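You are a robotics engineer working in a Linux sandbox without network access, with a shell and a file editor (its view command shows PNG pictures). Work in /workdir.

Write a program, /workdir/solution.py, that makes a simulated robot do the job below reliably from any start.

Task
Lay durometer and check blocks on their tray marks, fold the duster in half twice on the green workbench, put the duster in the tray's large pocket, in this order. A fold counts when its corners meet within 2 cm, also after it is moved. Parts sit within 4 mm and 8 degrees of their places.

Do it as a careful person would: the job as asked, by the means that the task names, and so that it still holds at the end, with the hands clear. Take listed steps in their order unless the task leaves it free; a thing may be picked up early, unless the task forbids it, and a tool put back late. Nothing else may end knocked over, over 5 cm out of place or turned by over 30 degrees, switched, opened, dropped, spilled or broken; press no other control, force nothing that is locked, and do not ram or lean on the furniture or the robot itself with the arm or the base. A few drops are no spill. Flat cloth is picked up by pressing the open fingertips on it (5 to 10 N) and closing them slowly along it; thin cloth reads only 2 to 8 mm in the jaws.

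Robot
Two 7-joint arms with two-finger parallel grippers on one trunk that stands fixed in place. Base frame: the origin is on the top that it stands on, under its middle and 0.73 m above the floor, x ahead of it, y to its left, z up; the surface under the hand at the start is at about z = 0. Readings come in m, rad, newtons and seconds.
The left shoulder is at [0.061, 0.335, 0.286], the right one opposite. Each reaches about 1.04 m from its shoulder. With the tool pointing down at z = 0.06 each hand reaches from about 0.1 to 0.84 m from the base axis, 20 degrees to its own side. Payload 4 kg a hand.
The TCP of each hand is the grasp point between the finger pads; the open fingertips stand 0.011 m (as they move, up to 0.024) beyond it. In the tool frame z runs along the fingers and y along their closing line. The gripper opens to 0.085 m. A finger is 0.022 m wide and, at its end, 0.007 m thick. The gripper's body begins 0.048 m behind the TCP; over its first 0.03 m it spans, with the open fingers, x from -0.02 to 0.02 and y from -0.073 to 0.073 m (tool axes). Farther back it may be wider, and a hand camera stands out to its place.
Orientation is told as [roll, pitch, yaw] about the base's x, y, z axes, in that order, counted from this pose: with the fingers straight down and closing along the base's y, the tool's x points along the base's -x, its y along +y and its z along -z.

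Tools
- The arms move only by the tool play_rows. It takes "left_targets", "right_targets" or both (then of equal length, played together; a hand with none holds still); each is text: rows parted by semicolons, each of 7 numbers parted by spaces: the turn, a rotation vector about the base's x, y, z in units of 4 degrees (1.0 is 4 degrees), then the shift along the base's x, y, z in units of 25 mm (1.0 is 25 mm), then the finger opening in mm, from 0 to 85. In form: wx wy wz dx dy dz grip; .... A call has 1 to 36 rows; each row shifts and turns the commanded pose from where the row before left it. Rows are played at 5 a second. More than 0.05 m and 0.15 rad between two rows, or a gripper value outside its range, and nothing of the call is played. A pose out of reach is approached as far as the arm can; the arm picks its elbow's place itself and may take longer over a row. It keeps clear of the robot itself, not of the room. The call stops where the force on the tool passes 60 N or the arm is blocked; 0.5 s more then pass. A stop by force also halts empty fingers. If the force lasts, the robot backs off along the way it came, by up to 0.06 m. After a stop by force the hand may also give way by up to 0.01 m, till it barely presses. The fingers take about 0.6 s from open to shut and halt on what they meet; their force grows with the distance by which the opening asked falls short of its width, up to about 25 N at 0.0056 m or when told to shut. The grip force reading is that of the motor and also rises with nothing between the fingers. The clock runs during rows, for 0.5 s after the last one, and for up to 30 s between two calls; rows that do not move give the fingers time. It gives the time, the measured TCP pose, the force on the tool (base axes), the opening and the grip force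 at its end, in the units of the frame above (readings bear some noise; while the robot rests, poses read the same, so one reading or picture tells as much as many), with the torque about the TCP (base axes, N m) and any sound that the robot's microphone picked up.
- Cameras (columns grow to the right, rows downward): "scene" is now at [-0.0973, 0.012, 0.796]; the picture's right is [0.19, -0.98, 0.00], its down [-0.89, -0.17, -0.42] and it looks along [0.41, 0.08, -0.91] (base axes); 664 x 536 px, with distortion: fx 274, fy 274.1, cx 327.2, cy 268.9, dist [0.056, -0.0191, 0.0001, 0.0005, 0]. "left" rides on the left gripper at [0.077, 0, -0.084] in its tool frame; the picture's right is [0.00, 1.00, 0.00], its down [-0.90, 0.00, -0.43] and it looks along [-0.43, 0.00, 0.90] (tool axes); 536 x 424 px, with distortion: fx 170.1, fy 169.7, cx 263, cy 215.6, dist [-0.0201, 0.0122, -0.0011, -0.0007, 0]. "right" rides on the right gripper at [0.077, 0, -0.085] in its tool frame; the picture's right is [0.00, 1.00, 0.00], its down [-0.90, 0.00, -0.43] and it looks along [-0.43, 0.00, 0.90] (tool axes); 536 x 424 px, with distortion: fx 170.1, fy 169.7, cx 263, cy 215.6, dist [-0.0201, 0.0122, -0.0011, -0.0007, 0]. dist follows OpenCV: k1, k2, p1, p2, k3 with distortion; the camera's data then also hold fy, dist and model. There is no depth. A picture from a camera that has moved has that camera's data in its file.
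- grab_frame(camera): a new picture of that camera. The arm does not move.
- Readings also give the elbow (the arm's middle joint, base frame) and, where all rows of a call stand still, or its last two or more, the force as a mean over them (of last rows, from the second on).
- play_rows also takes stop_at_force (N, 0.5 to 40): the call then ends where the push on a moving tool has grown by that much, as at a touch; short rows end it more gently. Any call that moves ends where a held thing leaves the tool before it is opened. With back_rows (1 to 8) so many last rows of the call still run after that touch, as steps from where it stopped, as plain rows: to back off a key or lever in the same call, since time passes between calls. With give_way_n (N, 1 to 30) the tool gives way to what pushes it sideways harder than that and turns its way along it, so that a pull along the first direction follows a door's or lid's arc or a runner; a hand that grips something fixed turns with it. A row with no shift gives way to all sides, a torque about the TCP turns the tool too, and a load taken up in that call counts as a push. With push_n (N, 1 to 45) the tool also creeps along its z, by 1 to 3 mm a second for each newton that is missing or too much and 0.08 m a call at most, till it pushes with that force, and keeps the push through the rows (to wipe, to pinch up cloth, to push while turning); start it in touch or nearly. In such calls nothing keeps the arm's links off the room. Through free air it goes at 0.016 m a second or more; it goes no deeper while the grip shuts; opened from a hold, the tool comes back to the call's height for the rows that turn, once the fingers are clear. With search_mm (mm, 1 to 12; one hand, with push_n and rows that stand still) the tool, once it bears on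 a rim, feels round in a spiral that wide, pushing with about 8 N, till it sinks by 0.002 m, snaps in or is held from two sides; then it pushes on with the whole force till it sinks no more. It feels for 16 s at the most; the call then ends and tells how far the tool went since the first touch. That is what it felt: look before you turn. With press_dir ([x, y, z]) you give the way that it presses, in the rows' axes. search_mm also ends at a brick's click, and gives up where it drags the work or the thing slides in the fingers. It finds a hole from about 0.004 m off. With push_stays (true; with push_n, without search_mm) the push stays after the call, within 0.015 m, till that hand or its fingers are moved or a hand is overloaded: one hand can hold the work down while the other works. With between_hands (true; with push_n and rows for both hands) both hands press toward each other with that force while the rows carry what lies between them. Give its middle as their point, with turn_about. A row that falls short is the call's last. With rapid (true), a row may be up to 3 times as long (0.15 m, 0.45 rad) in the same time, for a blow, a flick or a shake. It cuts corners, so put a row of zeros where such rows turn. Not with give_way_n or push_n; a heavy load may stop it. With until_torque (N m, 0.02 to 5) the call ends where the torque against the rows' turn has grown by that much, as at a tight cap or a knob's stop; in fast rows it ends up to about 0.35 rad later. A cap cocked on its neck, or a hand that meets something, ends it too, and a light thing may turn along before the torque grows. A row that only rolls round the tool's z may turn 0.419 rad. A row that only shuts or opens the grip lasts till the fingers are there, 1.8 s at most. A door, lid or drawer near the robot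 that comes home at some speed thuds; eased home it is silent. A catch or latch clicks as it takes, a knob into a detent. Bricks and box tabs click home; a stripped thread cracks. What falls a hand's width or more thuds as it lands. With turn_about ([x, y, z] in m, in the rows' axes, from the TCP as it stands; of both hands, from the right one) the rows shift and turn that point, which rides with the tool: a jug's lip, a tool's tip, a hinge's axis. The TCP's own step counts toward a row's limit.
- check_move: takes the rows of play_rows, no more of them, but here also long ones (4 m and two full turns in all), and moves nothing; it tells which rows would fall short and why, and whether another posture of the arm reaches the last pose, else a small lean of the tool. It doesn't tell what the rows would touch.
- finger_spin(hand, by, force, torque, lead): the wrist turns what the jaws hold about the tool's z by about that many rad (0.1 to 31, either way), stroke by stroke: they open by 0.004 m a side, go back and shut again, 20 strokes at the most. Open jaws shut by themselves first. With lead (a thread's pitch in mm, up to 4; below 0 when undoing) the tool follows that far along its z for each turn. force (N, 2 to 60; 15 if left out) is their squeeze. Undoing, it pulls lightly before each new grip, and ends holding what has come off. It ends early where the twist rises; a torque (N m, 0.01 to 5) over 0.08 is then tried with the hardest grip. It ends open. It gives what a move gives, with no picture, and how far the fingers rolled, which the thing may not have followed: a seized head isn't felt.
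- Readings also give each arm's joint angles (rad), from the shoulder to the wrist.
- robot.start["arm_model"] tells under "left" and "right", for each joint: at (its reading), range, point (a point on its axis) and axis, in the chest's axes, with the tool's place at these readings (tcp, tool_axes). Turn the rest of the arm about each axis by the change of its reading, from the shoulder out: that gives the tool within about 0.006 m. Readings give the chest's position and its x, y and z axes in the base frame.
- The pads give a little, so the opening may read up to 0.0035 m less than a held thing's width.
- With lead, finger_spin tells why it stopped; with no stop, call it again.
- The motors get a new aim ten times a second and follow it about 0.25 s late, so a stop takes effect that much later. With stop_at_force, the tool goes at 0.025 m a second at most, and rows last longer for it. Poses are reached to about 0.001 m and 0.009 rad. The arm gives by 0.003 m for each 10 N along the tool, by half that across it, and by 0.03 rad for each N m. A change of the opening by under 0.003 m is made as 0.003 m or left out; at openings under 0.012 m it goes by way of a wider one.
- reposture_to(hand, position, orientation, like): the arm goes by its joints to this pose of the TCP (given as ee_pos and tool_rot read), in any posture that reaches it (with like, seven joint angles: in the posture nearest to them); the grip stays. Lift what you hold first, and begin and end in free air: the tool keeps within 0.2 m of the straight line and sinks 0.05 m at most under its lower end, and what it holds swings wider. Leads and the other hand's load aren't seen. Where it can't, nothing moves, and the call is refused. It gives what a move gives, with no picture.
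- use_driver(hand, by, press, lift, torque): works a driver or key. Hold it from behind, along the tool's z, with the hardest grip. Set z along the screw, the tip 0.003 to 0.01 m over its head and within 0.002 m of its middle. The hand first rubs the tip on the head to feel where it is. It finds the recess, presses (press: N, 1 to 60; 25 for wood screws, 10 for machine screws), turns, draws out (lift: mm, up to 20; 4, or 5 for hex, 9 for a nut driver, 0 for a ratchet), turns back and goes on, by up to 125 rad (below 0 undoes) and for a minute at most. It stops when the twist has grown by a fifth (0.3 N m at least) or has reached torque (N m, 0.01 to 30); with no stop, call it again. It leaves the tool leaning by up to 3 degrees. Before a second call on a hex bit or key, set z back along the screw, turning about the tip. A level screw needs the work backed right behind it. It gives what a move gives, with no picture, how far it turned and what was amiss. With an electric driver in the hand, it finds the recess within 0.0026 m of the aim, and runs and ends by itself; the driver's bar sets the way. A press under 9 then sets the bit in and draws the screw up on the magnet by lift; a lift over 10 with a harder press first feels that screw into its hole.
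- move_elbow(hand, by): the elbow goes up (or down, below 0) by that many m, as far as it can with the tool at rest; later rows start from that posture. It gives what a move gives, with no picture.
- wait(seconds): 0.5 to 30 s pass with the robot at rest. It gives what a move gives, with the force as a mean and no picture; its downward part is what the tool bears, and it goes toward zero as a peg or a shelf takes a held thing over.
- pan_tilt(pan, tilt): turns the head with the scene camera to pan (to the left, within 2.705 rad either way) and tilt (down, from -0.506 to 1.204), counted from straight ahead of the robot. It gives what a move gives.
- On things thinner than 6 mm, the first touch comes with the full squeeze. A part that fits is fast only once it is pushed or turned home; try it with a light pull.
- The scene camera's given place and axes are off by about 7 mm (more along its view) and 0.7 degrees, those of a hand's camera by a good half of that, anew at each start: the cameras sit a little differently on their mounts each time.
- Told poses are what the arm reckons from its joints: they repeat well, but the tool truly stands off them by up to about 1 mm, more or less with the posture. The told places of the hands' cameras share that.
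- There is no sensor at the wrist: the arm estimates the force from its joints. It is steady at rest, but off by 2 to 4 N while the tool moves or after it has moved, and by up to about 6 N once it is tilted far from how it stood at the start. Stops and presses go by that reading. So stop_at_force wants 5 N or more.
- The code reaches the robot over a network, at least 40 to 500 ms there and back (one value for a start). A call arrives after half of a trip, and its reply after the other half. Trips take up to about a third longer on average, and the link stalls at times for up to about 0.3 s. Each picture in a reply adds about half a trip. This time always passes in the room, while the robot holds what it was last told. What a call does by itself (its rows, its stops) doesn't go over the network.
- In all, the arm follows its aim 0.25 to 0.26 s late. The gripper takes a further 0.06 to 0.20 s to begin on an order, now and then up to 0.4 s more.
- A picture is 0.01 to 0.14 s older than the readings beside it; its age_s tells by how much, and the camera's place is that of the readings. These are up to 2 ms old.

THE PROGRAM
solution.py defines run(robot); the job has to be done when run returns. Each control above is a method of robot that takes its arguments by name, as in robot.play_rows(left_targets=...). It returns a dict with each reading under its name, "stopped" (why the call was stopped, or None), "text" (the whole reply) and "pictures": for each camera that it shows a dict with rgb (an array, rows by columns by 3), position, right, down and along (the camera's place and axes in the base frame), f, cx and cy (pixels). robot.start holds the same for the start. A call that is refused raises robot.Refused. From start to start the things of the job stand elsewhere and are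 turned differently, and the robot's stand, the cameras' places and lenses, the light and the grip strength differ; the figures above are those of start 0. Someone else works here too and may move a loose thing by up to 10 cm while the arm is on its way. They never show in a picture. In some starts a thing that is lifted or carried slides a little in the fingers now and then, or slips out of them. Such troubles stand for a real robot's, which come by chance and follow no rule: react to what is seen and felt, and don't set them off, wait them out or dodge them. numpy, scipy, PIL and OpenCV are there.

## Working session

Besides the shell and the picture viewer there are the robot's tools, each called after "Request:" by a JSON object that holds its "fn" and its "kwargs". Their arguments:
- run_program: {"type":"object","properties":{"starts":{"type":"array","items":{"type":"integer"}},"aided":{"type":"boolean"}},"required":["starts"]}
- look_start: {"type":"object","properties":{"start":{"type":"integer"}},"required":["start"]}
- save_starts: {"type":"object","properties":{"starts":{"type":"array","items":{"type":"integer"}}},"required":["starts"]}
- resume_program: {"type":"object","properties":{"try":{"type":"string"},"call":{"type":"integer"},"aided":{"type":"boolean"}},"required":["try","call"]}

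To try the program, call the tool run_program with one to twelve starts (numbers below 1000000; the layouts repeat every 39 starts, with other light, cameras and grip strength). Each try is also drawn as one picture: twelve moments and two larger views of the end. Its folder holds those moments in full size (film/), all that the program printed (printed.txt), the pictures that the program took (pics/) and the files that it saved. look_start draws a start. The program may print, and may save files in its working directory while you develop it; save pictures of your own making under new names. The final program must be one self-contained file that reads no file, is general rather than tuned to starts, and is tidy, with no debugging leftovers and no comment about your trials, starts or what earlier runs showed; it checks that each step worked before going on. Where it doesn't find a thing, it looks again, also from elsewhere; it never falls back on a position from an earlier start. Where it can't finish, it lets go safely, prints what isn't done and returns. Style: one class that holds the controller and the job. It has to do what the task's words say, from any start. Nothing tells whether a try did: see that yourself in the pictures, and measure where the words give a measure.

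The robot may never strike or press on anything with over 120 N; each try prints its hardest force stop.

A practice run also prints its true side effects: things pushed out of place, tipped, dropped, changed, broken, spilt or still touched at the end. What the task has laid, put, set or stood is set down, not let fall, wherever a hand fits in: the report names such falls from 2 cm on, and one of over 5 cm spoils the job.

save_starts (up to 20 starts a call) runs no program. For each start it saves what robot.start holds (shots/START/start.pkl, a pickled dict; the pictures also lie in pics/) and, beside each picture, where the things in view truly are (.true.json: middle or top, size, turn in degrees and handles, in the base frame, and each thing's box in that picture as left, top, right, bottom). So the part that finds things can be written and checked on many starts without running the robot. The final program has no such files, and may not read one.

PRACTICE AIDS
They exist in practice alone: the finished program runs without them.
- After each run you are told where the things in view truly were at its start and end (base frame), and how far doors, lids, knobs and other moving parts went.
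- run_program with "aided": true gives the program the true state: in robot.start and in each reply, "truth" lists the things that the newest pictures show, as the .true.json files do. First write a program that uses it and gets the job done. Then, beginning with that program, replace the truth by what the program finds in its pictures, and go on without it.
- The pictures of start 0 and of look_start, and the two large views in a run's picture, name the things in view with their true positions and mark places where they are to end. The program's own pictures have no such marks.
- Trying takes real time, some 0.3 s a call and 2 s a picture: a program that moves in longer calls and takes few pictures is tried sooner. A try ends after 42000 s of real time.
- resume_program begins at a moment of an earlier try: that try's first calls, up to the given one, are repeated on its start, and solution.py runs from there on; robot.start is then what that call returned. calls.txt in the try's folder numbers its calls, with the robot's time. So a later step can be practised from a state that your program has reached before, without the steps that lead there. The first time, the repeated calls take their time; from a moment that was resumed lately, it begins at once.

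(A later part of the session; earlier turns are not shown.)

```bash
cd /workdir; cat src/a_head.py src/c_motion.py
```

```text
import math
from collections import namedtuple

import cv2
import numpy as np
from scipy.optimize import least_squares
from scipy.spatial.transform import Rotation

PI = math.pi
HANDS = ("left", "right")
DOWN = np.diag([-1.0, 1.0, -1.0])
UP = np.array([0.0, 0.0, 1.0])
LEVEL = np.zeros(2)

# The robot
SHOULDER = {"left": np.array([0.061, 0.335, 0.286]), "right": np.array([0.061, -0.335, 0.286])}
POSTS = np.array([[0.0, 0.0], [0.061, 0.335], [0.061, -0.335]])
UPPER_ARM, FOREARM, TOOL = 0.421, 0.314, 0.31
FINGERTIP = np.array([0.011, 0.007])
CAMERA_OFFSET = 0.077
CRUISE, CARRY = 0.11, 0.042
PARKING = {"left": np.array([0.42, 0.44, 0.22]), "right": np.array([0.33, -0.60, 0.22])}

# The parts. Their own x runs along the label or from the dial to the foot; the jaws close across it.
Shape = namedtuple("Shape", "height width grip_along grip_height radius")
BLOCK = Shape(0.020, 0.030, 0.0, 0.0095, 0.022)
SHAPES = {"durometer": Shape(0.024, 0.026, 0.011, 0.004, 0.057), "yellow": BLOCK, "red": BLOCK, "blue": BLOCK}
BLOCKS = ("yellow", "red", "blue")
DIAL_RADIUS, DIAL_OFFSET = 0.023, 0.0265

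# The tray. Its x runs along the row of marks and its y from the marks to the pocket.
TRAY_HALF = np.array([0.125, 0.155])
POCKET_FLOOR, RECESS_FLOOR, RIM = 0.008, 0.011, 0.03
MARKS = {"durometer": (-0.055, -0.107), "yellow": (0.020, -0.107), "red": (0.0585, -0.107), "blue": (0.097, -0.107)}
POCKET, POCKET_HALF = np.array([0.0, 0.043]), np.array([0.117, 0.104])

# The duster. It is held by a pleat, which the jaws gather from this opening (mm). For spreading, the
# pleat lies DEPTH inside an edge; for folding, the outer finger stands on the edge and covers FOOT of it.
SIDE = 0.33
PLEAT = 59.0
DEPTH, MARGIN = 0.066, 0.055
FOOT, HEM_MARGIN = 0.005, 0.014

# Ranges of hue, saturation and value in pictures balanced so that the bench has BENCH_RGB.
BENCH_RGB = np.array([0.53, 0.59, 0.43])
COLOURS = {
    "green": ((62, 115), (0.13, 0.50), (0.20, 2.0)),
    "orange": ((17, 37), (0.62, 1.0), (0.12, 2.0)),
    "yellow": ((40, 60), (0.55, 1.0), (0.22, 2.0)),
    "red": ((-15, 18), (0.50, 1.0), (0.12, 2.0)),
    "blue": ((190, 240), (0.25, 1.0), (0.10, 2.0)),
    "teal": ((124, 190), (0.15, 1.0), (0.10, 0.6)),
    "white": ((-60, 300), (0.0, 0.33), (0.55, 2.0)),
    "dark": ((-60, 300), (0.0, 1.0), (0.0, 0.40)),
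}

View = namedtuple("View", "rgb place axes lens")
Plan = namedtuple("Plan", "grid rgb hsv seen step")
Place = namedtuple("Place", "point angle base")
Grasp = namedtuple("Grasp", "hand yaw pitch final")
Hold = namedtuple("Hold", "hand name pitch offset turn")
Corner = namedtuple("Corner", "tip inward angle blunt")
Pinch = namedtuple("Pinch", "anchor outward yaw opening")
Side = namedtuple("Side", "ends along inward whole")
Box = namedtuple("Box", "middle half angle")


def wrap(angle, period=2 * PI):
    return (angle + period / 2) % period - period / 2


def unit(vector):
    vector = np.asarray(vector, float)
    return vector / max(np.linalg.norm(vector), 1e-9)


def distance(a, b):
    return np.linalg.norm(np.asarray(a)[..., :2] - np.asarray(b)[..., :2], axis=-1)


def heading(vector):
    return math.atan2(vector[1], vector[0])


def towards(angle):
    return np.array([math.cos(angle), math.sin(angle)])


def normal(vector):
    return np.array([-vector[1], vector[0]])


def frame(angle):
    """Rows: the two level axes of something that is turned by this angle."""
    return np.array([towards(angle), normal(towards(angle))])


def at(point, z):
    return np.array([point[0], point[1], z])


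def outside(points, corners):
    """About how far the points lie outside the convex hull of the corners; below 0 inside."""
    corners = np.asarray(corners)
    hull = corners[cv2.convexHull(corners.astype(np.float32), returnPoints=False)[:, 0]]
    sides = np.roll(hull, -1, axis=0) - hull
    normals = np.stack([sides[:, 1], -sides[:, 0]], 1) / np.maximum(np.linalg.norm(sides, axis=1), 1e-9)[:, None]
    return (np.asarray(points)[..., :2] @ normals.T - (hull * normals).sum(1)).max(-1)


def rectangle(centre, half, angle):
    return centre + (np.array([[1, 1], [-1, 1], [-1, -1], [1, -1]]) * half) @ frame(angle)


def tip_depth(opening):
    """How far the fingertips stand beyond the TCP at this opening (mm)."""
    return 0.024 - 0.013 * (opening / 85.0) ** 2.3


def attitude(yaw, tilt):
    """Tool axes for a turn about the vertical followed by a lean (a level rotation vector)."""
    return (Rotation.from_rotvec([tilt[0], tilt[1], 0]) * Rotation.from_rotvec([0, 0, yaw])).as_matrix() @ DOWN


def way(position=None, yaw=None, grip=None, tilt=None):
    """A waypoint. What is left out stays as it is; the lean is then the least that reaches."""
    return position, yaw, grip, tilt


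def project(view, points):
    """The pixels at which points of the base frame appear."""
    local = (points - view.place) @ view.axes.T
    depth = np.maximum(local[..., 2], 1e-3)
    x, y = np.clip(local[..., 0] / depth, -2.5, 2.5), np.clip(local[..., 1] / depth, -2.5, 2.5)
    fx, fy, cx, cy, k1, k2, p1, p2, k3 = view.lens
    r2 = x * x + y * y
    radial = 1 + r2 * (k1 + r2 * (k2 + r2 * k3))
    pixels = np.stack([fx * (x * radial + 2 * p1 * x * y + p2 * (r2 + 2 * x * x)) + cx,
                       fy * (y * radial + 2 * p2 * x * y + p1 * (r2 + 2 * y * y)) + cy], -1)
    return np.where((r2 < 3.6)[..., None], pixels, -1.0)


def along_ray(view, points, z_from, z_to):
    """Where the lines of sight through points at one height pass another height."""
    return view.place[:2] + (points - view.place[:2]) * (view.place[2] - z_to) / (view.place[2] - z_from)


def plan_view(view, centre, half, z, step):
    """The picture redrawn as a map of the level plane at height z."""
    half = np.broadcast_to(half, 2)
    xs, ys = (centre[k] + np.arange(-half[k], half[k], step) for k in (0, 1))
    grid = np.stack(np.meshgrid(xs, ys, indexing="ij"), -1)
    pixels = project(view, np.dstack([grid, np.full(grid.shape[:2], z)])).astype(np.float32)
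    rgb = cv2.remap(view.rgb, pixels, None, cv2.INTER_LINEAR)
    hsv = cv2.cvtColor(rgb, cv2.COLOR_RGB2HSV)
    hsv[..., 0] = (hsv[..., 0] + 60) % 360 - 60
    seen = ((pixels > 1) & (pixels < np.array(view.rgb.shape[1::-1]) - 2)).all(-1)
    return Plan(grid, rgb, hsv, seen, step)


def coloured(plan, *colours):
    mask = np.zeros_like(plan.seen)
    for colour in colours:
        low, high = np.array(COLOURS[colour]).T
        mask |= ((plan.hsv >= low) & (plan.hsv <= high)).all(-1)
    return mask & plan.seen


def grown(plan, mask, by):
    """The mask widened by a length, or narrowed if that is below 0."""
    size = 2 * max(1, round(abs(by) / plan.step)) + 1
    kernel = cv2.getStructuringElement(cv2.MORPH_ELLIPSE, (size, size))
    return (cv2.dilate if by > 0 else cv2.erode)(mask.astype(np.uint8), kernel) > 0


def opened(plan, mask, by):
    return grown(plan, grown(plan, mask, -by), by)


def closed(plan, mask, by):
    return grown(plan, grown(plan, mask, by), -by)


def patches(plan, mask, least, most=np.inf):
    """The connected patches of a mask whose area lies between the limits, holes filled, largest first."""
    contours = cv2.findContours(mask.astype(np.uint8), cv2.RETR_EXTERNAL, cv2.CHAIN_APPROX_NONE)[0]
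    areas = [(cv2.contourArea(contour) + len(contour) / 2) * plan.step ** 2 for contour in contours]
    return [cv2.drawContours(np.zeros(mask.shape, np.uint8), contours, int(k), 1, -1) > 0
            for k in np.argsort(areas)[::-1] if least <= areas[k] <= most]


def contour(plan, patch):
    """The points along the patch's edge, in order."""
    longest = max(cv2.findContours(patch.astype(np.uint8), cv2.RETR_EXTERNAL, cv2.CHAIN_APPROX_NONE)[0], key=len)
    return plan.grid[longest[:, 0, 1], longest[:, 0, 0]]


def rim(plan, patch):
    return patch & ~grown(plan, patch, -plan.step)


def share_around(plan, patch, mask, near=0.003, far=0.010):
    """Which share of the patch's surroundings the mask covers."""
    return mask[grown(plan, patch, far) & ~grown(plan, patch, near)].mean()


def main_axis(points, weights=None):
    return np.linalg.eigh(np.cov(points.T, aweights=weights))[1][:, 1]


def enclosed(edge):
    return cv2.contourArea(edge.astype(np.float32))


def box_around(edge):
    """The smallest rectangle around the points: its middle, its half sides and its turn, within 45 degrees."""
    middle, sides, degrees = cv2.minAreaRect(edge.astype(np.float32))
    quarters = round(degrees / 90)
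    return Box(np.array(middle), np.roll(sides, quarters) / 2, math.radians(degrees - 90 * quarters))


def corner_of(edge, guess, inward, reach=0.06):
    """The corner of an outline near the guess, with the angle of its flanks and how far the tip falls short of their crossing."""
    near = np.flatnonzero(distance(edge, guess) < reach)
    if len(near) == 0:
        return None
    for _ in range(3):
        index = near[(edge[near] @ inward).argmin()]
        flanks = []
        for sense in (1, -1):
            run = np.roll(edge, -index, axis=0)[::sense]
            lengths = np.maximum.accumulate(distance(run, edge[index]))
            flank = run[(lengths > 0.022) & (lengths < 0.075)]
            if len(flank) < 5:
                return None
            axis = main_axis(flank)
            flanks.append((flank.mean(0), axis * np.sign(axis @ (flank.mean(0) - edge[index]))))
        (first, along_first), (second, along_second) = flanks
        inward = unit(along_first + along_second)
    tip = edge[near[edge[near] @ inward < edge[index] @ inward + 0.002]].mean(0)
    tip += inward * ((edge[index] - tip) @ inward)
    crossing = first + along_first * np.linalg.lstsq(np.array([along_first, -along_second]).T, second - first, rcond=None)[0][0]
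    return Corner(tip, inward, math.acos(np.clip(along_first @ along_second, -1, 1)), distance(tip, crossing))


def sharp_corners(edge):
    """The square and pointed corners of an outline."""
    polygon = cv2.approxPolyDP(edge.astype(np.float32), 0.006, True)[:, 0]
    corners = []
    for before, point, after in zip(np.roll(polygon, 1, axis=0), polygon, np.roll(polygon, -1, axis=0)):
        inward = unit(unit(before - point) + unit(after - point))
        corner = corner_of(edge, point, inward, 0.02) if inward @ (edge.mean(0) - point) > 0 else None
        if corner and is_sharp(corner, 2.0) and all(distance(corner.tip, other.tip) > 0.03 for other in corners):
            corners.append(corner)
    return corners


def is_sharp(corner, slack=1.0):
    return abs(corner.angle - PI / 2) < 0.2 * slack and corner.blunt < 0.007 * slack


def side_between(first, second, inward, whole):
    """A side of the duster, with its ends given to the hands and its direction from the left hand to the right."""
    left, right = (first, second) if first[1] > second[1] else (second, first)
    along = unit(right - left)
    return Side({"left": left, "right": right}, along, normal(along) * np.sign(normal(along) @ inward), whole)


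def trailing_sides(edge):
    """The sides of the duster that start at a pointed corner in the far half of its outline, with their straight lengths."""
    corners, sides = [corner for corner in sharp_corners(edge) if corner.tip[0] > edge[:, 0].mean()], []
    steps = np.arange(0.01, SIDE, 0.01)
    for corner in corners:
        for sense in (1, -1):
            flank = towards(heading(corner.inward) + sense * corner.angle / 2)
            gaps = distance((corner.tip + steps[:, None] * flank)[:, None], edge).min(1)
            length = steps[np.argmax(np.append(gaps[:-1] > 0.01 + 0.05 * steps[:-1], True))]
            ends = [other.tip for other in corners if 0.26 < distance(other.tip, corner.tip) < SIDE + 0.02
                    and unit(other.tip - corner.tip) @ flank > 0.93 and other.inward @ flank < -0.4]
            sides.append((side_between(corner.tip, ends[0] if ends else corner.tip + SIDE * flank, corner.inward, bool(ends)), length))
    return sides


class Setback(Exception):
    """A step did not work out as it should."""


class Job:
    def __init__(self, robot):
        self.robot = robot
        self.state = dict(robot.start)
        self.grip = {hand: min(85.0, 1000 * robot.start[hand + "_width"]) for hand in HANDS}
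        self.aim = {}
        self.mounts = {camera: np.zeros(6) for camera in robot.start["pictures"]}
        self.gains = {camera: self.balance(camera, picture) for camera, picture in robot.start["pictures"].items()}
        self.calibrated = set()
        self.bench = self.far_edge = self.tray = self.heap = self.sight = self.hold = None
        self.places, self.finger_side = {}, {}

    # ------------------------------------------------------------------ arms

    def position(self, hand):
        return np.array(self.state[hand + "_ee_pos"])

    def width(self, hand):
        return self.state[hand + "_width"]

    def azimuth(self, hand, point):
        return heading(np.asarray(point)[:2] - SHOULDER[hand][:2])

    def radius(self, hand, point):
        return distance(point, SHOULDER[hand])

    def pose(self, hand):
        """Position, yaw and lean. The yaw is unwrapped so that it follows the last joint."""
        turn = Rotation.from_euler("xyz", self.state[hand + "_tool_rot"]).as_matrix()
        tilt = unit(np.cross(UP, turn[:, 2])) * math.acos(min(1.0, turn[2, 2]))
        yaw = heading((Rotation.from_rotvec(-tilt).as_matrix() @ turn)[:, 0])
        position = self.position(hand)
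        azimuth = self.azimuth(hand, position)
        forearm = heading(position + TOOL * turn[:, 2] - self.state[hand + "_elbow"])
        roll = self.state[hand + "_joint angles"][6]
        guess = PI + azimuth + wrap(forearm - azimuth) + (-roll if hand == "left" else roll)
        return np.array([*position, guess + wrap(yaw - guess), tilt[0], tilt[1]])

    def easy_yaw(self, hand, point):
        """The yaw at which the last joint is in the middle of its range."""
        return self.azimuth(hand, point) + PI + (-0.35 if hand == "left" else 0.35)

    def yaw_for(self, hand, point, yaw, period=PI):
        """Of the equivalent yaws, one well within the wrist's range and near the present one."""
        easy, now = self.easy_yaw(hand, point), self.pose(hand)[3]
        choices = [yaw + k * period for k in range(-8, 9)]
        return min(choices, key=lambda y: abs(y - now) + 20 * max(0.0, abs(y - easy) - 2.15))

    def strain(self, hand, position, tilt):
        """How far the wrist is outside the range that the arm reaches with ease, 0 inside."""
        along = attitude(0.0, tilt)[:, 2]
        wrist = np.asarray(position) - TOOL * along - SHOULDER[hand]
        level, span = math.hypot(wrist[0], wrist[1]), np.linalg.norm(wrist)
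        bend = (span ** 2 + FOREARM ** 2 - UPPER_ARM ** 2) / (2 * span * FOREARM)
        slope = math.atan2(wrist[2], level) - math.acos(np.clip(bend, -1, 1))
        forearm = at(unit(wrist[:2]) * math.cos(slope), math.sin(slope))
        kink = math.acos(np.clip(forearm @ along, -1, 1))
        return max(0.0, 0.262 - span, span - 0.70, 0.2 * (kink - 1.85))

    def lean(self, hand, position, axis=None):
        """The least lean about the given level axis (else away from the shoulder) that reaches."""
        if axis is None:
            axis = -normal(towards(self.azimuth(hand, position)))
        tilts = [sign * angle * axis for angle in np.arange(0, 1.0, 0.02) for sign in (1, -1)]
        strains = []
        for tilt in tilts:
            strains.append(self.strain(hand, position[:3], tilt))
            if strains[-1] == 0:
                break
        return tilts[int(np.argmin(strains))]

    def move(self, paths, step=0.045, turn=0.135, hold=0, pressing=False, **options):
        """Takes the hands through their waypoints together. True if they came to the last ones.

        A hand that presses on something lags its aim, so its rows count from that aim.
        """
        paths = {hand: path if isinstance(path, list) else [path] for hand, path in paths.items()}
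        aim = {hand: self.aim[hand] if pressing else self.pose(hand) for hand in paths}
        rows = {hand: [] for hand in paths}
        for k in range(max(len(path) for path in paths.values())):
            goals, count = {}, 1
            for hand, path in paths.items():
                goal = aim[hand].copy()
                if k < len(path):
                    position, yaw, grip, tilt = path[k]
                    goal[:3] = goal[:3] if position is None else position
                    goal[3] = goal[3] if yaw is None else yaw
                    if tilt is not None or position is not None:
                        goal[4:] = self.lean(hand, goal) if tilt is None else tilt
                    self.grip[hand] = self.grip[hand] if grip is None else grip
                goals[hand], change = goal, goal - aim[hand]
                length = step[k] if isinstance(step, list) else step
                count = max(count, math.ceil(np.linalg.norm(change[:3]) / length),
                            math.ceil(np.linalg.norm(change[3:]) / turn))
            for hand, goal in goals.items():
                poses = np.linspace(aim[hand], goal, count + 1)
                for a, b in zip(poses, poses[1:]):
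                    spin = Rotation.from_matrix(attitude(b[3], b[4:]) @ attitude(a[3], a[4:]).T).as_rotvec()
                    rows[hand].append([*np.degrees(spin) / 4, *(b[:3] - a[:3]) / 0.025, self.grip[hand]])
                aim[hand] = goal
        for hand in rows:
            rows[hand] += [[0] * 6 + [self.grip[hand]]] * hold
        self.aim.update(aim)
        return self.play(rows, **options) and all(self.arrived(hand) for hand in paths)

    def play(self, rows, **options):
        for first in range(0, len(next(iter(rows.values()))), 36):
            targets = {hand + "_targets": ";".join(" ".join("%.4f" % v for v in row) for row in part[first:first + 36])
                       for hand, part in rows.items()}
            self.state.update(self.robot.play_rows(**targets, **options))
            if self.state["stopped"]:
                return False
        return True

    def arrived(self, hand):
        miss = self.pose(hand) - self.aim[hand]
        return np.linalg.norm(miss[:3]) < 0.008 and np.abs(miss[3:]).max() < 0.06

    def line(self, hand, start, goal, yaw_from, yaw_to):
        """Positions and yaws along a straight line, on which the last joint turns evenly."""
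        points = np.linspace(start, goal, math.ceil(distance(start, goal) / 0.09) + 2)[:, :3]
        twists = np.linspace(yaw_from - self.easy_yaw(hand, start), yaw_to - self.easy_yaw(hand, goal), len(points))
        return [(point, self.easy_yaw(hand, point) + twist) for point, twist in zip(points, twists)][1:]

    def travel(self, goals):
        """Takes empty hands to their waypoints, above everything that lies on the bench."""
        paths = {}
        for hand, (position, yaw, grip, tilt) in goals.items():
            now = self.pose(hand)
            floor = CRUISE if distance(now, position) > 0.12 else min(CRUISE, position[2])
            start, end = at(now, max(now[2], floor)), at(position, max(position[2], floor))
            stations = self.line(hand, start, end, now[3], now[3] if yaw is None else yaw)[:-1]
            paths[hand] = [way(start, tilt=now[4:])] * int(start[2] > now[2] + 0.035)
            paths[hand] += [way(point, turn, grip) for point, turn in stations] + [way(position, yaw, grip, tilt)]
        arrived = not paths or self.move(paths, step=0.049, turn=0.145, hold=1)
        for hand in paths:
            if self.position(hand)[2] > 0.2:
                self.raise_elbow(hand)
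        return arrived

    def raise_elbow(self, hand):
        """Restores the usual posture, elbow above the line to the hand, if the arm has drifted from it."""
        joints, position = self.state[hand + "_joint angles"], self.position(hand)
        if joints[1] < 0.05 or abs(joints[2]) > 1.1:
            azimuth = self.azimuth(hand, position)
            roll = (self.pose(hand)[3] - PI - azimuth) * (-1 if hand == "left" else 1)
            try:
                self.state.update(self.robot.reposture_to(hand=hand, position=position.tolist(), orientation=self.state[hand + "_tool_rot"],
                                                          like=[-azimuth, 0.4, 0.0, joints[3], 0.0, 1.0, roll]))
            except self.robot.Refused as refusal:
                print("the %s arm keeps its posture: %s" % (hand, refusal))

    def twist(self, hand):
        return self.pose(hand)[3] - self.easy_yaw(hand, self.position(hand))

    def parking(self, *hands):
        """Waypoints out of the way, for those of the hands that are not there yet."""
        return {hand: way(PARKING[hand], self.easy_yaw(hand, PARKING[hand]) + np.clip(self.twist(hand), -1.5, 1.5))
                for hand in hands if np.linalg.norm(self.position(hand) - PARKING[hand]) > 0.02}
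```

```bash
cd /workdir; cat src/f_cloth.py src/g_unfold.py src/h_fold.py
```

```text
    # ----------------------------------------------------- seeing the duster

    def outline(self, view, near, reach, step):
        """The points along the duster's edge on the bench, in order."""
        plan = plan_view(view, near, reach, 0.001, step)
        tray = np.vstack([self.tray_outline(), along_ray(view, self.tray_outline(), RIM, 0.0)])
        cloth = (plan.rgb[..., 1] < 0.78 * plan.rgb[..., 0]) & (plan.rgb[..., 0] > 0.12) & plan.seen
        cloth &= (outside(plan.grid, tray) > 4 * step) & (outside(plan.grid, self.bench) < 0.1)
        for patch in patches(plan, opened(plan, cloth, step), 0.001):
            if coloured(plan, "orange")[patch].mean() > 0.5:
                return contour(plan, patch)
        raise Setback("it is not in sight")

    def whole_outline(self):
        return self.outline(self.look("scene"), (0.35, self.bench[:, 1].mean()), (0.36, 0.62), 0.003)

    def sheet(self, near, height=0.29):
        """The duster's outline as the right hand sees it from above."""
        for _ in range(3):
            edge = self.outline(self.look_at("right", near, height, PI, 0.057), near, 0.32, 0.0015)
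            middle = (edge.min(0) + edge.max(0)) / 2
            if distance(middle, near) < 0.04:
                break
            near = middle
        return edge

    def locate(self):
        self.travel(self.parking(*HANDS))
        return self.sheet(self.whole_outline().mean(0))

    def corner(self, view, guess, reach=0.06):
        corner = corner_of(self.outline(view, guess.tip, 0.15, 0.001), guess.tip, guess.inward, reach)
        if corner is None:
            raise Setback("its corner is not where it was expected")
        return corner

    def examine(self, guesses, yaws):
        """Looks at a corner from right above it with each of the hands."""
        corners = {}
        for _ in range(3):
            self.travel({hand: self.viewpoint(hand, guess.tip, 0.1, yaws[hand]) for hand, guess in guesses.items()})
            corners.update({hand: self.corner(self.look(hand), guess) for hand, guess in guesses.items()})
            guesses = {hand: corners[hand] for hand, guess in guesses.items() if distance(corners[hand].tip, guess.tip) > 0.035}
            if not guesses:
                return corners
        raise Setback("it does not lie still")

    # --------------------------------------------------- fingers on the cloth

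    def jaws(self, hand, pinch, opening, height):
        """The waypoint with the fingertips at this height and the inner finger on its anchor. Open jaws stay level."""
        tilt = self.lean(hand, at(pinch.anchor + pinch.outward * pinch.opening / 4000, 0.02), normal(towards(pinch.yaw)) if pinch.opening else None)
        axes = attitude(pinch.yaw, tilt)
        tips = at(pinch.anchor + pinch.outward * opening / 2000, height + np.abs(axes[2, :2]) @ FINGERTIP)
        return way(tips - axes[:, 2] * tip_depth(opening), pinch.yaw, opening, tilt)

    def press(self, pinches, above, start=None):
        """Sets the fingertips on the cloth, and tells the heights to aim at for a steady pressure."""
        self.move({hand: [self.jaws(hand, pinch, pinch.opening if start is None else start, height) for height in (above, 0.01, -0.001)]
                   for hand, pinch in pinches.items()}, step=[0.045, 0.03, 0.006], hold=1)
        if self.state["stopped"] or any(distance(self.position(hand), self.aim[hand]) > 0.008 for hand in pinches):
            raise Setback("the fingers did not get onto it")
        return {hand: self.position(hand)[2] - self.aim[hand][2] - 0.004 for hand in pinches}

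    def gather(self, pinches, heights):
        """Closes the pressing fingers, so that a pleat rises between them."""
        self.move({hand: [self.jaws(hand, pinch, opening, heights[hand]) for opening in np.linspace(pinch.opening, 14, 8)]
                   + [self.jaws(hand, pinch, 0, heights[hand] + 0.001)] for hand, pinch in pinches.items()}, pressing=True, hold=2)

    def has_cloth(self, hand):
        return self.grip[hand] == 0 and self.width(hand) > 0.0007

    def check_cloth(self, *hands):
        if not all(self.has_cloth(hand) for hand in hands):
            raise Setback("it is not in the fingers")

    def take(self, pinches, above=0.04):
        self.gather(pinches, self.press(pinches, above))
        self.check_cloth(*pinches)

    def spread(self, pinches, above=0.012, start=0.0):
        """Opens the fingers while they press on the cloth, which smooths what lies between them, and lifts them."""
        heights = self.press(pinches, above, start)
        count = round(max(pinch.opening for pinch in pinches.values()) / 6)
        self.move({hand: [self.jaws(hand, pinch, opening, heights[hand]) for opening in np.linspace(14, pinch.opening, count)]
                   for hand, pinch in pinches.items()}, pressing=True, hold=2)
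        for _ in range(2):
            if self.move({hand: [self.jaws(hand, pinch, pinch.opening, height) for height in (0.012, 0.06)] for hand, pinch in pinches.items()}):
                break

    def unhand(self, *hands, opening=22.0):
        """Opens the fingers where they are and lifts them off."""
        poses = {hand: self.pose(hand) for hand in hands}
        self.move({hand: [way(grip=opening)] + [way(pose[:3] + rise * UP, tilt=pose[4:]) for rise in (0.003, 0.015, 0.07)]
                   for hand, pose in poses.items()}, step=0.03)

    def fingertips(self, hand):
        pose = self.pose(hand)
        return pose[:3] + attitude(pose[3], pose[4:])[:, 2] * tip_depth(1000 * self.width(hand))

    def held(self, points, height, yaws=None):
        """Waypoints for hands that hold the cloth, with the fingertips over these points."""
        goals = {}
        for hand, point in points.items():
            tilt = self.lean(hand, at(point, height + tip_depth(0)))
            goals[hand] = way(at(point, height) - attitude(0.0, tilt)[:, 2] * tip_depth(0), yaws and yaws[hand], None, tilt)
        return goals

    def convey(self, *stations, step=0.035, hold=0):
        """Takes the cloth through the stations, and checks that it is still held."""
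        self.move({hand: [station[hand] for station in stations] for hand in stations[0]}, step=step, hold=hold)
        if self.state["stopped"]:
            raise Setback("the hands were stopped")
        self.check_cloth(*stations[0])

    def abreast(self, x, y, span):
        return {"left": np.array([x, y + span / 2]), "right": np.array([x, y - span / 2])}

    def span(self):
        return distance(self.fingertips("left"), self.fingertips("right"))

    def tauten(self, most):
        """Draws the hands apart until the cloth between them is taut, and tells at what distance it just hangs slack."""
        apart = at(unit((self.position("left") - self.position("right"))[:2]), 0.0) * (most - self.span()) / 2
        self.move({hand: way(self.position(hand) + sense * apart, tilt=self.pose(hand)[4:]) for hand, sense in zip(HANDS, (1, -1))},
                  step=0.0025, stop_at_force=6)
        self.check_cloth(*HANDS)
        return self.span() - 0.006

    def hang(self, y, span, yaws=None):
        """Lifts the duster clear of the bench, with the hands side by side."""
        self.convey(self.held({hand: self.fingertips(hand)[:2] for hand in HANDS}, 0.06), self.held(self.abreast(0.42, y, span), 0.34, yaws))

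    def over_edge(self, y, span, length):
        """Stations that draw the hanging duster in over the bench's far edge, so that no corner tucks itself under."""
        return [self.held(self.abreast(self.far_edge + ahead, y, span), height)
                for ahead, height in ((0.055, 0.33), (0.055, length - 0.06), (-0.07, length - 0.13))]

    def put_down(self):
        """Lays whatever the hands still hold of the duster on the bench, and frees them."""
        holders = [hand for hand in HANDS if self.has_cloth(hand)]
        idle = [hand for hand in HANDS if hand not in holders]
        if idle:
            self.unhand(*idle, opening=50.0)
            self.travel(self.parking(*idle))
        if holders:
            points = self.abreast(0.32, self.workplace(), min(self.span() - 0.02, 0.24) if len(holders) == 2 else 0.0)
            points = {hand: points[hand] for hand in holders}
            height = max(self.fingertips(hand)[2] for hand in holders)
            stations = [self.held({hand: point + (ahead, 0.0) for hand, point in points.items()}, z) for ahead, z in ((0.08, max(height, 0.1)), (0.0, 0.02))]
            self.move({hand: [station[hand] for station in stations] for hand in holders}, step=0.035)
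            self.unhand(*holders, opening=50.0)

    # ------------------------------------------------------------- unfolding

    def tray_side(self):
        return self.tray_outline()[:, 1].min()

    def workplace(self):
        """The line beside the tray along which the duster is spread and folded."""
        return min(self.tray_side() - 0.205, -0.03)

    def trail(self, edge, side):
        """The right hand lifts the heap by its edge and drags it out, so that a corner trails behind."""
        inwards = np.array([unit(edge.mean(0) - point) for point in edge])
        spots = edge + 0.035 * inwards
        costs = [-inward @ towards(side) + 100 * self.strain("right", at(spot, 0.02), LEVEL) + 10 * (distance(spot, POSTS[0]) < 0.16)
                 + 10 * (spot[0] > self.far_edge - 0.04 or outside(spot, self.tray_outline()) < 0.06) for spot, inward in zip(spots, inwards)]
        spot, inward = spots[np.argmin(costs)], inwards[np.argmin(costs)]
        pinch = Pinch(spot, LEVEL, self.yaw_for("right", spot, heading(inward) + PI / 2), 52.0)
        self.travel({"right": self.jaws("right", pinch, pinch.opening, 0.1), **self.parking("left")})
        self.take({"right": pinch}, 0.07)
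        start = np.array([0.36, min(self.tray_side() + 0.02, 0.12)])
        end = np.array([0.36, max(start[1] - 0.5, -0.42)])
        yaw = {"right": self.yaw_for("right", start, PI, 2 * PI)}
        self.convey(self.held({"right": spot}, 0.12), self.held({"right": start}, 0.46, yaw), hold=3)
        self.convey(self.held({"right": (start + end) / 2}, 0.25), self.held({"right": end}, 0.03))

    def drape(self):
        """The left hand takes the trailing end too, and both lay the duster out so that a corner trails flat."""
        edge, held = self.whole_outline(), self.fingertips("right")[:2]
        tip = edge[distance(edge, held).argmax()]
        if distance(tip, held) < 0.195:
            raise Setback("it does not draw out")
        self.travel({"left": self.viewpoint("left", tip, 0.12, self.yaw_for("left", tip, PI, 2 * PI))})
        edge = self.outline(self.look("left"), tip, 0.15, 0.001)
        tip = edge[distance(edge, held).argmax()]
        spot = edge[np.abs(distance(edge, tip) - DEPTH) < 0.004].mean(0)
        self.take({"left": Pinch(spot, LEVEL, self.yaw_for("left", spot, heading(spot - tip) + ROPE_TURN), 52.0)}, 0.06)
        y = min(self.tray_side() - 0.22, -0.08)
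        self.hang(y, max(self.span(), 0.15), {hand: self.yaw_for(hand, (0.42, y), PI, 2 * PI) for hand in HANDS})
        return self.lay_down(y, self.tauten(0.42) - 0.004, 0.25)

    def lay_down(self, y, span, length):
        """Draws the hanging duster in over the far edge and lets go of it. Gives its outline."""
        near = min(self.far_edge - length - 0.06, 0.27)
        self.convey(*self.over_edge(y, span, length), self.held(self.abreast(near, y, span), 0.015))
        self.unhand(*HANDS, opening=40.0)
        return self.sheet(np.array([near + 0.13, y]))

    def side_yaws(self, side):
        """Yaws with the jaws across the side and the cameras between the hands."""
        return {hand: self.yaw_for(hand, side.ends[hand], heading(side.along) + turn, 2 * PI) for hand, turn in zip(HANDS, (PI, 0.0))}

    def side_spots(self, side, margin, depth):
        return {hand: side.ends[hand] + sense * margin * side.along + depth * side.inward for hand, sense in zip(HANDS, (1, -1))}

    def hang_by(self, side, pinches):
        """Takes the duster by two pleats along a side and hangs it up. Gives the distance between the hands."""
        self.take(pinches, 0.05)
        span = min(self.span(), SIDE - 2 * HEM_MARGIN) - 0.003
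        self.hang(self.workplace(), span, {hand: pinch.yaw - wrap(heading(side.along) + PI / 2) for hand, pinch in pinches.items()})
        return span

    def best_side(self, edge):
        """The side by which the duster is best taken next, if any shows."""
        options = []
        for side, length in trailing_sides(edge):
            spots = self.side_spots(side, MARGIN, DEPTH)
            cost = sum(10 * self.strain(hand, at(spot, 0.02), LEVEL) + (spot[0] > self.far_edge - 0.035) + (distance(spot, POSTS[0]) < 0.17)
                       + (cv2.pointPolygonTest(edge.astype(np.float32), tuple(spot), True) < 0.012) for hand, spot in spots.items())
            options.append((cost - length - 0.3 * side.whole, side))
        cost, side = min(options, key=lambda option: option[0], default=(0.0, None))
        return side if cost < 0 else None

    def turn_over(self, side):
        """Takes the duster well inside one side, which spares its corners, and lays it out anew."""
        yaws, spots = self.side_yaws(side), self.side_spots(side, min(MARGIN, distance(*side.ends.values()) / 2 - 0.105), DEPTH)
        pinches = {hand: Pinch(spots[hand], LEVEL, yaws[hand], PLEAT) for hand in HANDS}
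        self.travel({hand: self.jaws(hand, pinch, PLEAT, 0.08) for hand, pinch in pinches.items()})
        return self.lay_down(self.workplace(), self.hang_by(side, pinches), SIDE - DEPTH - 0.01)

    def wipe(self, hand, tip, inward):
        """Unrolls a turned-up corner: one hand strokes it outwards while the other holds the duster down."""
        other = HANDS[hand == "left"]
        spots = {hand: tip + 0.12 * inward, other: tip + 0.27 * inward}
        pinches = {each: Pinch(spot, LEVEL, self.yaw_for(each, spot, heading(inward) + PI / 2), 0.0) for each, spot in spots.items()}
        self.travel({each: self.jaws(each, pinch, 0.0, 0.07) for each, pinch in pinches.items()})
        heights = self.press(pinches, 0.04)
        stroke = [self.jaws(hand, pinches[hand]._replace(anchor=tip + inside * inward), 0.0, heights[hand] + lift)
                  for inside, lift in ((0.12, WIPE), (0.09, WIPE), (0.06, WIPE), (0.03, WIPE), (0.0, WIPE), (-0.01, 0.05))]
        self.move({hand: stroke, other: [self.jaws(other, pinches[other], 0.0, heights[other] - 0.002)]}, step=0.015, pressing=True)
        self.move({other: self.jaws(other, pinches[other], 0.0, 0.06)}, step=0.03)

    # --------------------------------------------------------------- folding

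    def corner_guesses(self, side):
        return {hand: Corner(side.ends[hand], unit(side.inward + sense * side.along), PI / 2, 0.0) for hand, sense in zip(HANDS, (1, -1))}

    def hem(self, corners):
        return side_between(corners["left"].tip, corners["right"].tip, corners["left"].inward + corners["right"].inward, True)

    def hem_pinches(self, side, depth, outward):
        yaws, spots = self.side_yaws(side), self.side_spots(side, HEM_MARGIN, depth)
        return {hand: Pinch(spots[hand], outward, yaws[hand], HEM) for hand in HANDS}

    def lower_side(self, guess):
        """The duster's free side as the hands that hold it see it, if that lies flat with both corners pointed."""
        corners = {hand: self.corner(self.look(hand), corner) for hand, corner in self.corner_guesses(guess).items()}
        side = self.hem(corners)
        flat = all(is_sharp(corner, 1.4) for corner in corners.values()) and abs(distance(*side.ends.values()) - SIDE) < 0.016
        return side if flat else None

    def fold_once(self, side):
        """Hangs the duster up by the ends of its far side, lays its lower half down and brings the held ends onto the free ones.

        Gives the side along which the corners meet, or nothing if the lower corners did not lie flat.
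        """
        side = self.hem(self.examine(self.corner_guesses(side), self.side_yaws(side)))
        span = self.hang_by(side, self.hem_pinches(side, FOOT + HEM / 1000, -side.inward))
        y, far, length = self.workplace(), 0.46, SIDE - FOOT - HEM / 1000
        self.convey(*self.over_edge(y, span, length + 0.015), self.held(self.abreast(far - length + 0.07, y, span), 0.125),
                    self.held(self.abreast(far - length + 0.09, y, span), 0.11), hold=1)
        lower = self.lower_side(side_between(*self.abreast(far, y, SIDE).values(), (-1.0, 0.0), True))
        if lower is None:
            return self.lay_back(y, span)
        margin = max(HEM_MARGIN, (distance(*lower.ends.values()) - span) / 2)
        self.convey(*(self.held(self.side_spots(lower, margin, short), height, self.side_yaws(lower))
                      for short, height in ((0.14, 0.108), (0.095, 0.098), (0.055, 0.065))), step=0.03, hold=1)
        lower = self.lower_side(lower) or lower
        self.convey(self.held(self.side_spots(lower, margin, 0.022), 0.03, self.side_yaws(lower)), step=0.03)
        self.spread(self.hem_pinches(lower, FOOT, UNPINCH * lower.inward))
        return lower

    def lay_back(self, y, span):
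        """Lays the duster that the hands hold by its hem flat again, away from the robot."""
        far = min(self.far_edge - 0.025, 0.53)
        self.convey(*(self.held(self.abreast(x, y, span), height) for x, height in
                      ((0.22, 0.2), (far - 0.34, 0.3), (far - 0.31, 0.255), (far - 0.1, 0.04))))
        side = side_between(*self.abreast(far, y, span + 2 * HEM_MARGIN).values(), (-1.0, 0.0), True)
        self.spread(self.hem_pinches(side, FOOT + HEM / 1000, -side.inward))

    def asymmetry(self, hand, strip):
        """By how much the folded strip is longer to the left of the hand than to its right."""
        local = (self.outline(self.look(hand), self.position(hand)[:2], 0.2, 0.001) - self.position(hand)[:2]) @ frame(strip.angle).T
        inwards = local[:, 0] * (1 if hand == "left" else -1)
        ends = local[(inwards > 0.0) & (inwards < 0.04), 1]
        return np.percentile(ends, 90) + np.percentile(ends, 10)

    def fold_again(self, strip):
        """Pinches the strip along its middle, lifts it so that it doubles and lays it down towards the tray."""
        along = towards(strip.angle)
        spots = {"left": strip.middle + along * (strip.half[0] - 0.14), "right": strip.middle + along * (strip.half[0] - 0.025)}
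        pinches = {hand: Pinch(spots[hand], LEVEL, self.yaw_for(hand, spots[hand], strip.angle + turn, 2 * PI), PLEAT)
                   for hand, turn in zip(HANDS, (0.0, PI))}
        self.travel({hand: self.jaws(hand, pinch._replace(anchor=pinch.anchor + 0.06 * sense * normal(along)), pinch.opening, 0.08)
                     for (hand, pinch), sense in zip(pinches.items(), (1, -1))})
        for _ in range(3):
            heights = self.press(pinches, 0.05)
            for hand in ("right", "left"):
                self.gather({hand: pinches[hand]}, heights)
            offsets = [self.asymmetry(hand, strip) for hand in HANDS]
            if all(0.003 < self.width(hand) < 0.014 for hand in HANDS) and np.abs(offsets).max() < 0.014:
                break
            self.spread(pinches)
        else:
            raise Setback("it was not pinched along its middle")
        spots["left"] = spots["left"] + 0.001 * along

        def station(shift, height):
            return self.held({hand: spot + shift * normal(along) for hand, spot in spots.items()}, height)

        self.convey(station(0.0, 0.05), station(-0.03, 0.12), station(-0.08, 0.17), step=0.03, hold=2)
        self.convey(station(-0.08, 0.15), station(-0.04, 0.12), station(0.09, 0.025), station(0.11, 0.008), step=0.025)
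        self.unhand(*HANDS, opening=30.0)
        return strip.middle + 0.035 * normal(along)

    def stow(self, packet):
        """Takes the folded duster by its last crease and draws it over the tray's rim into the pocket."""
        across = normal(towards(packet.angle))
        crease = packet.middle + across * packet.half[1]
        pinch = Pinch(crease - 0.012 * across, LEVEL, self.yaw_for("left", crease, packet.angle + PI, 2 * PI), 44.0)
        self.travel({"left": self.jaws("left", pinch, pinch.opening, 0.08), **self.parking("right")})
        self.move({"left": [self.jaws("left", pinch, opening, height) for opening, height in ((44.0, 0.04), (44.0, 0.004), (0.0, 0.004))]}, step=0.02, hold=2)
        self.check_cloth("left")
        pocket, rim_side = self.in_tray(POCKET), self.tray_side()
        yaw = {"left": self.yaw_for("left", pocket, PI, 2 * PI)}
        self.convey(self.held({"left": pinch.anchor + 0.01 * across}, 0.03), self.held({"left": (pocket[0], rim_side - 0.01)}, 0.07, yaw),
                    self.held({"left": pocket}, 0.06), self.held({"left": pocket + (0.0, 0.075)}, POCKET_FLOOR + 0.008), step=0.025)
        self.unhand("left", opening=30.0)
```

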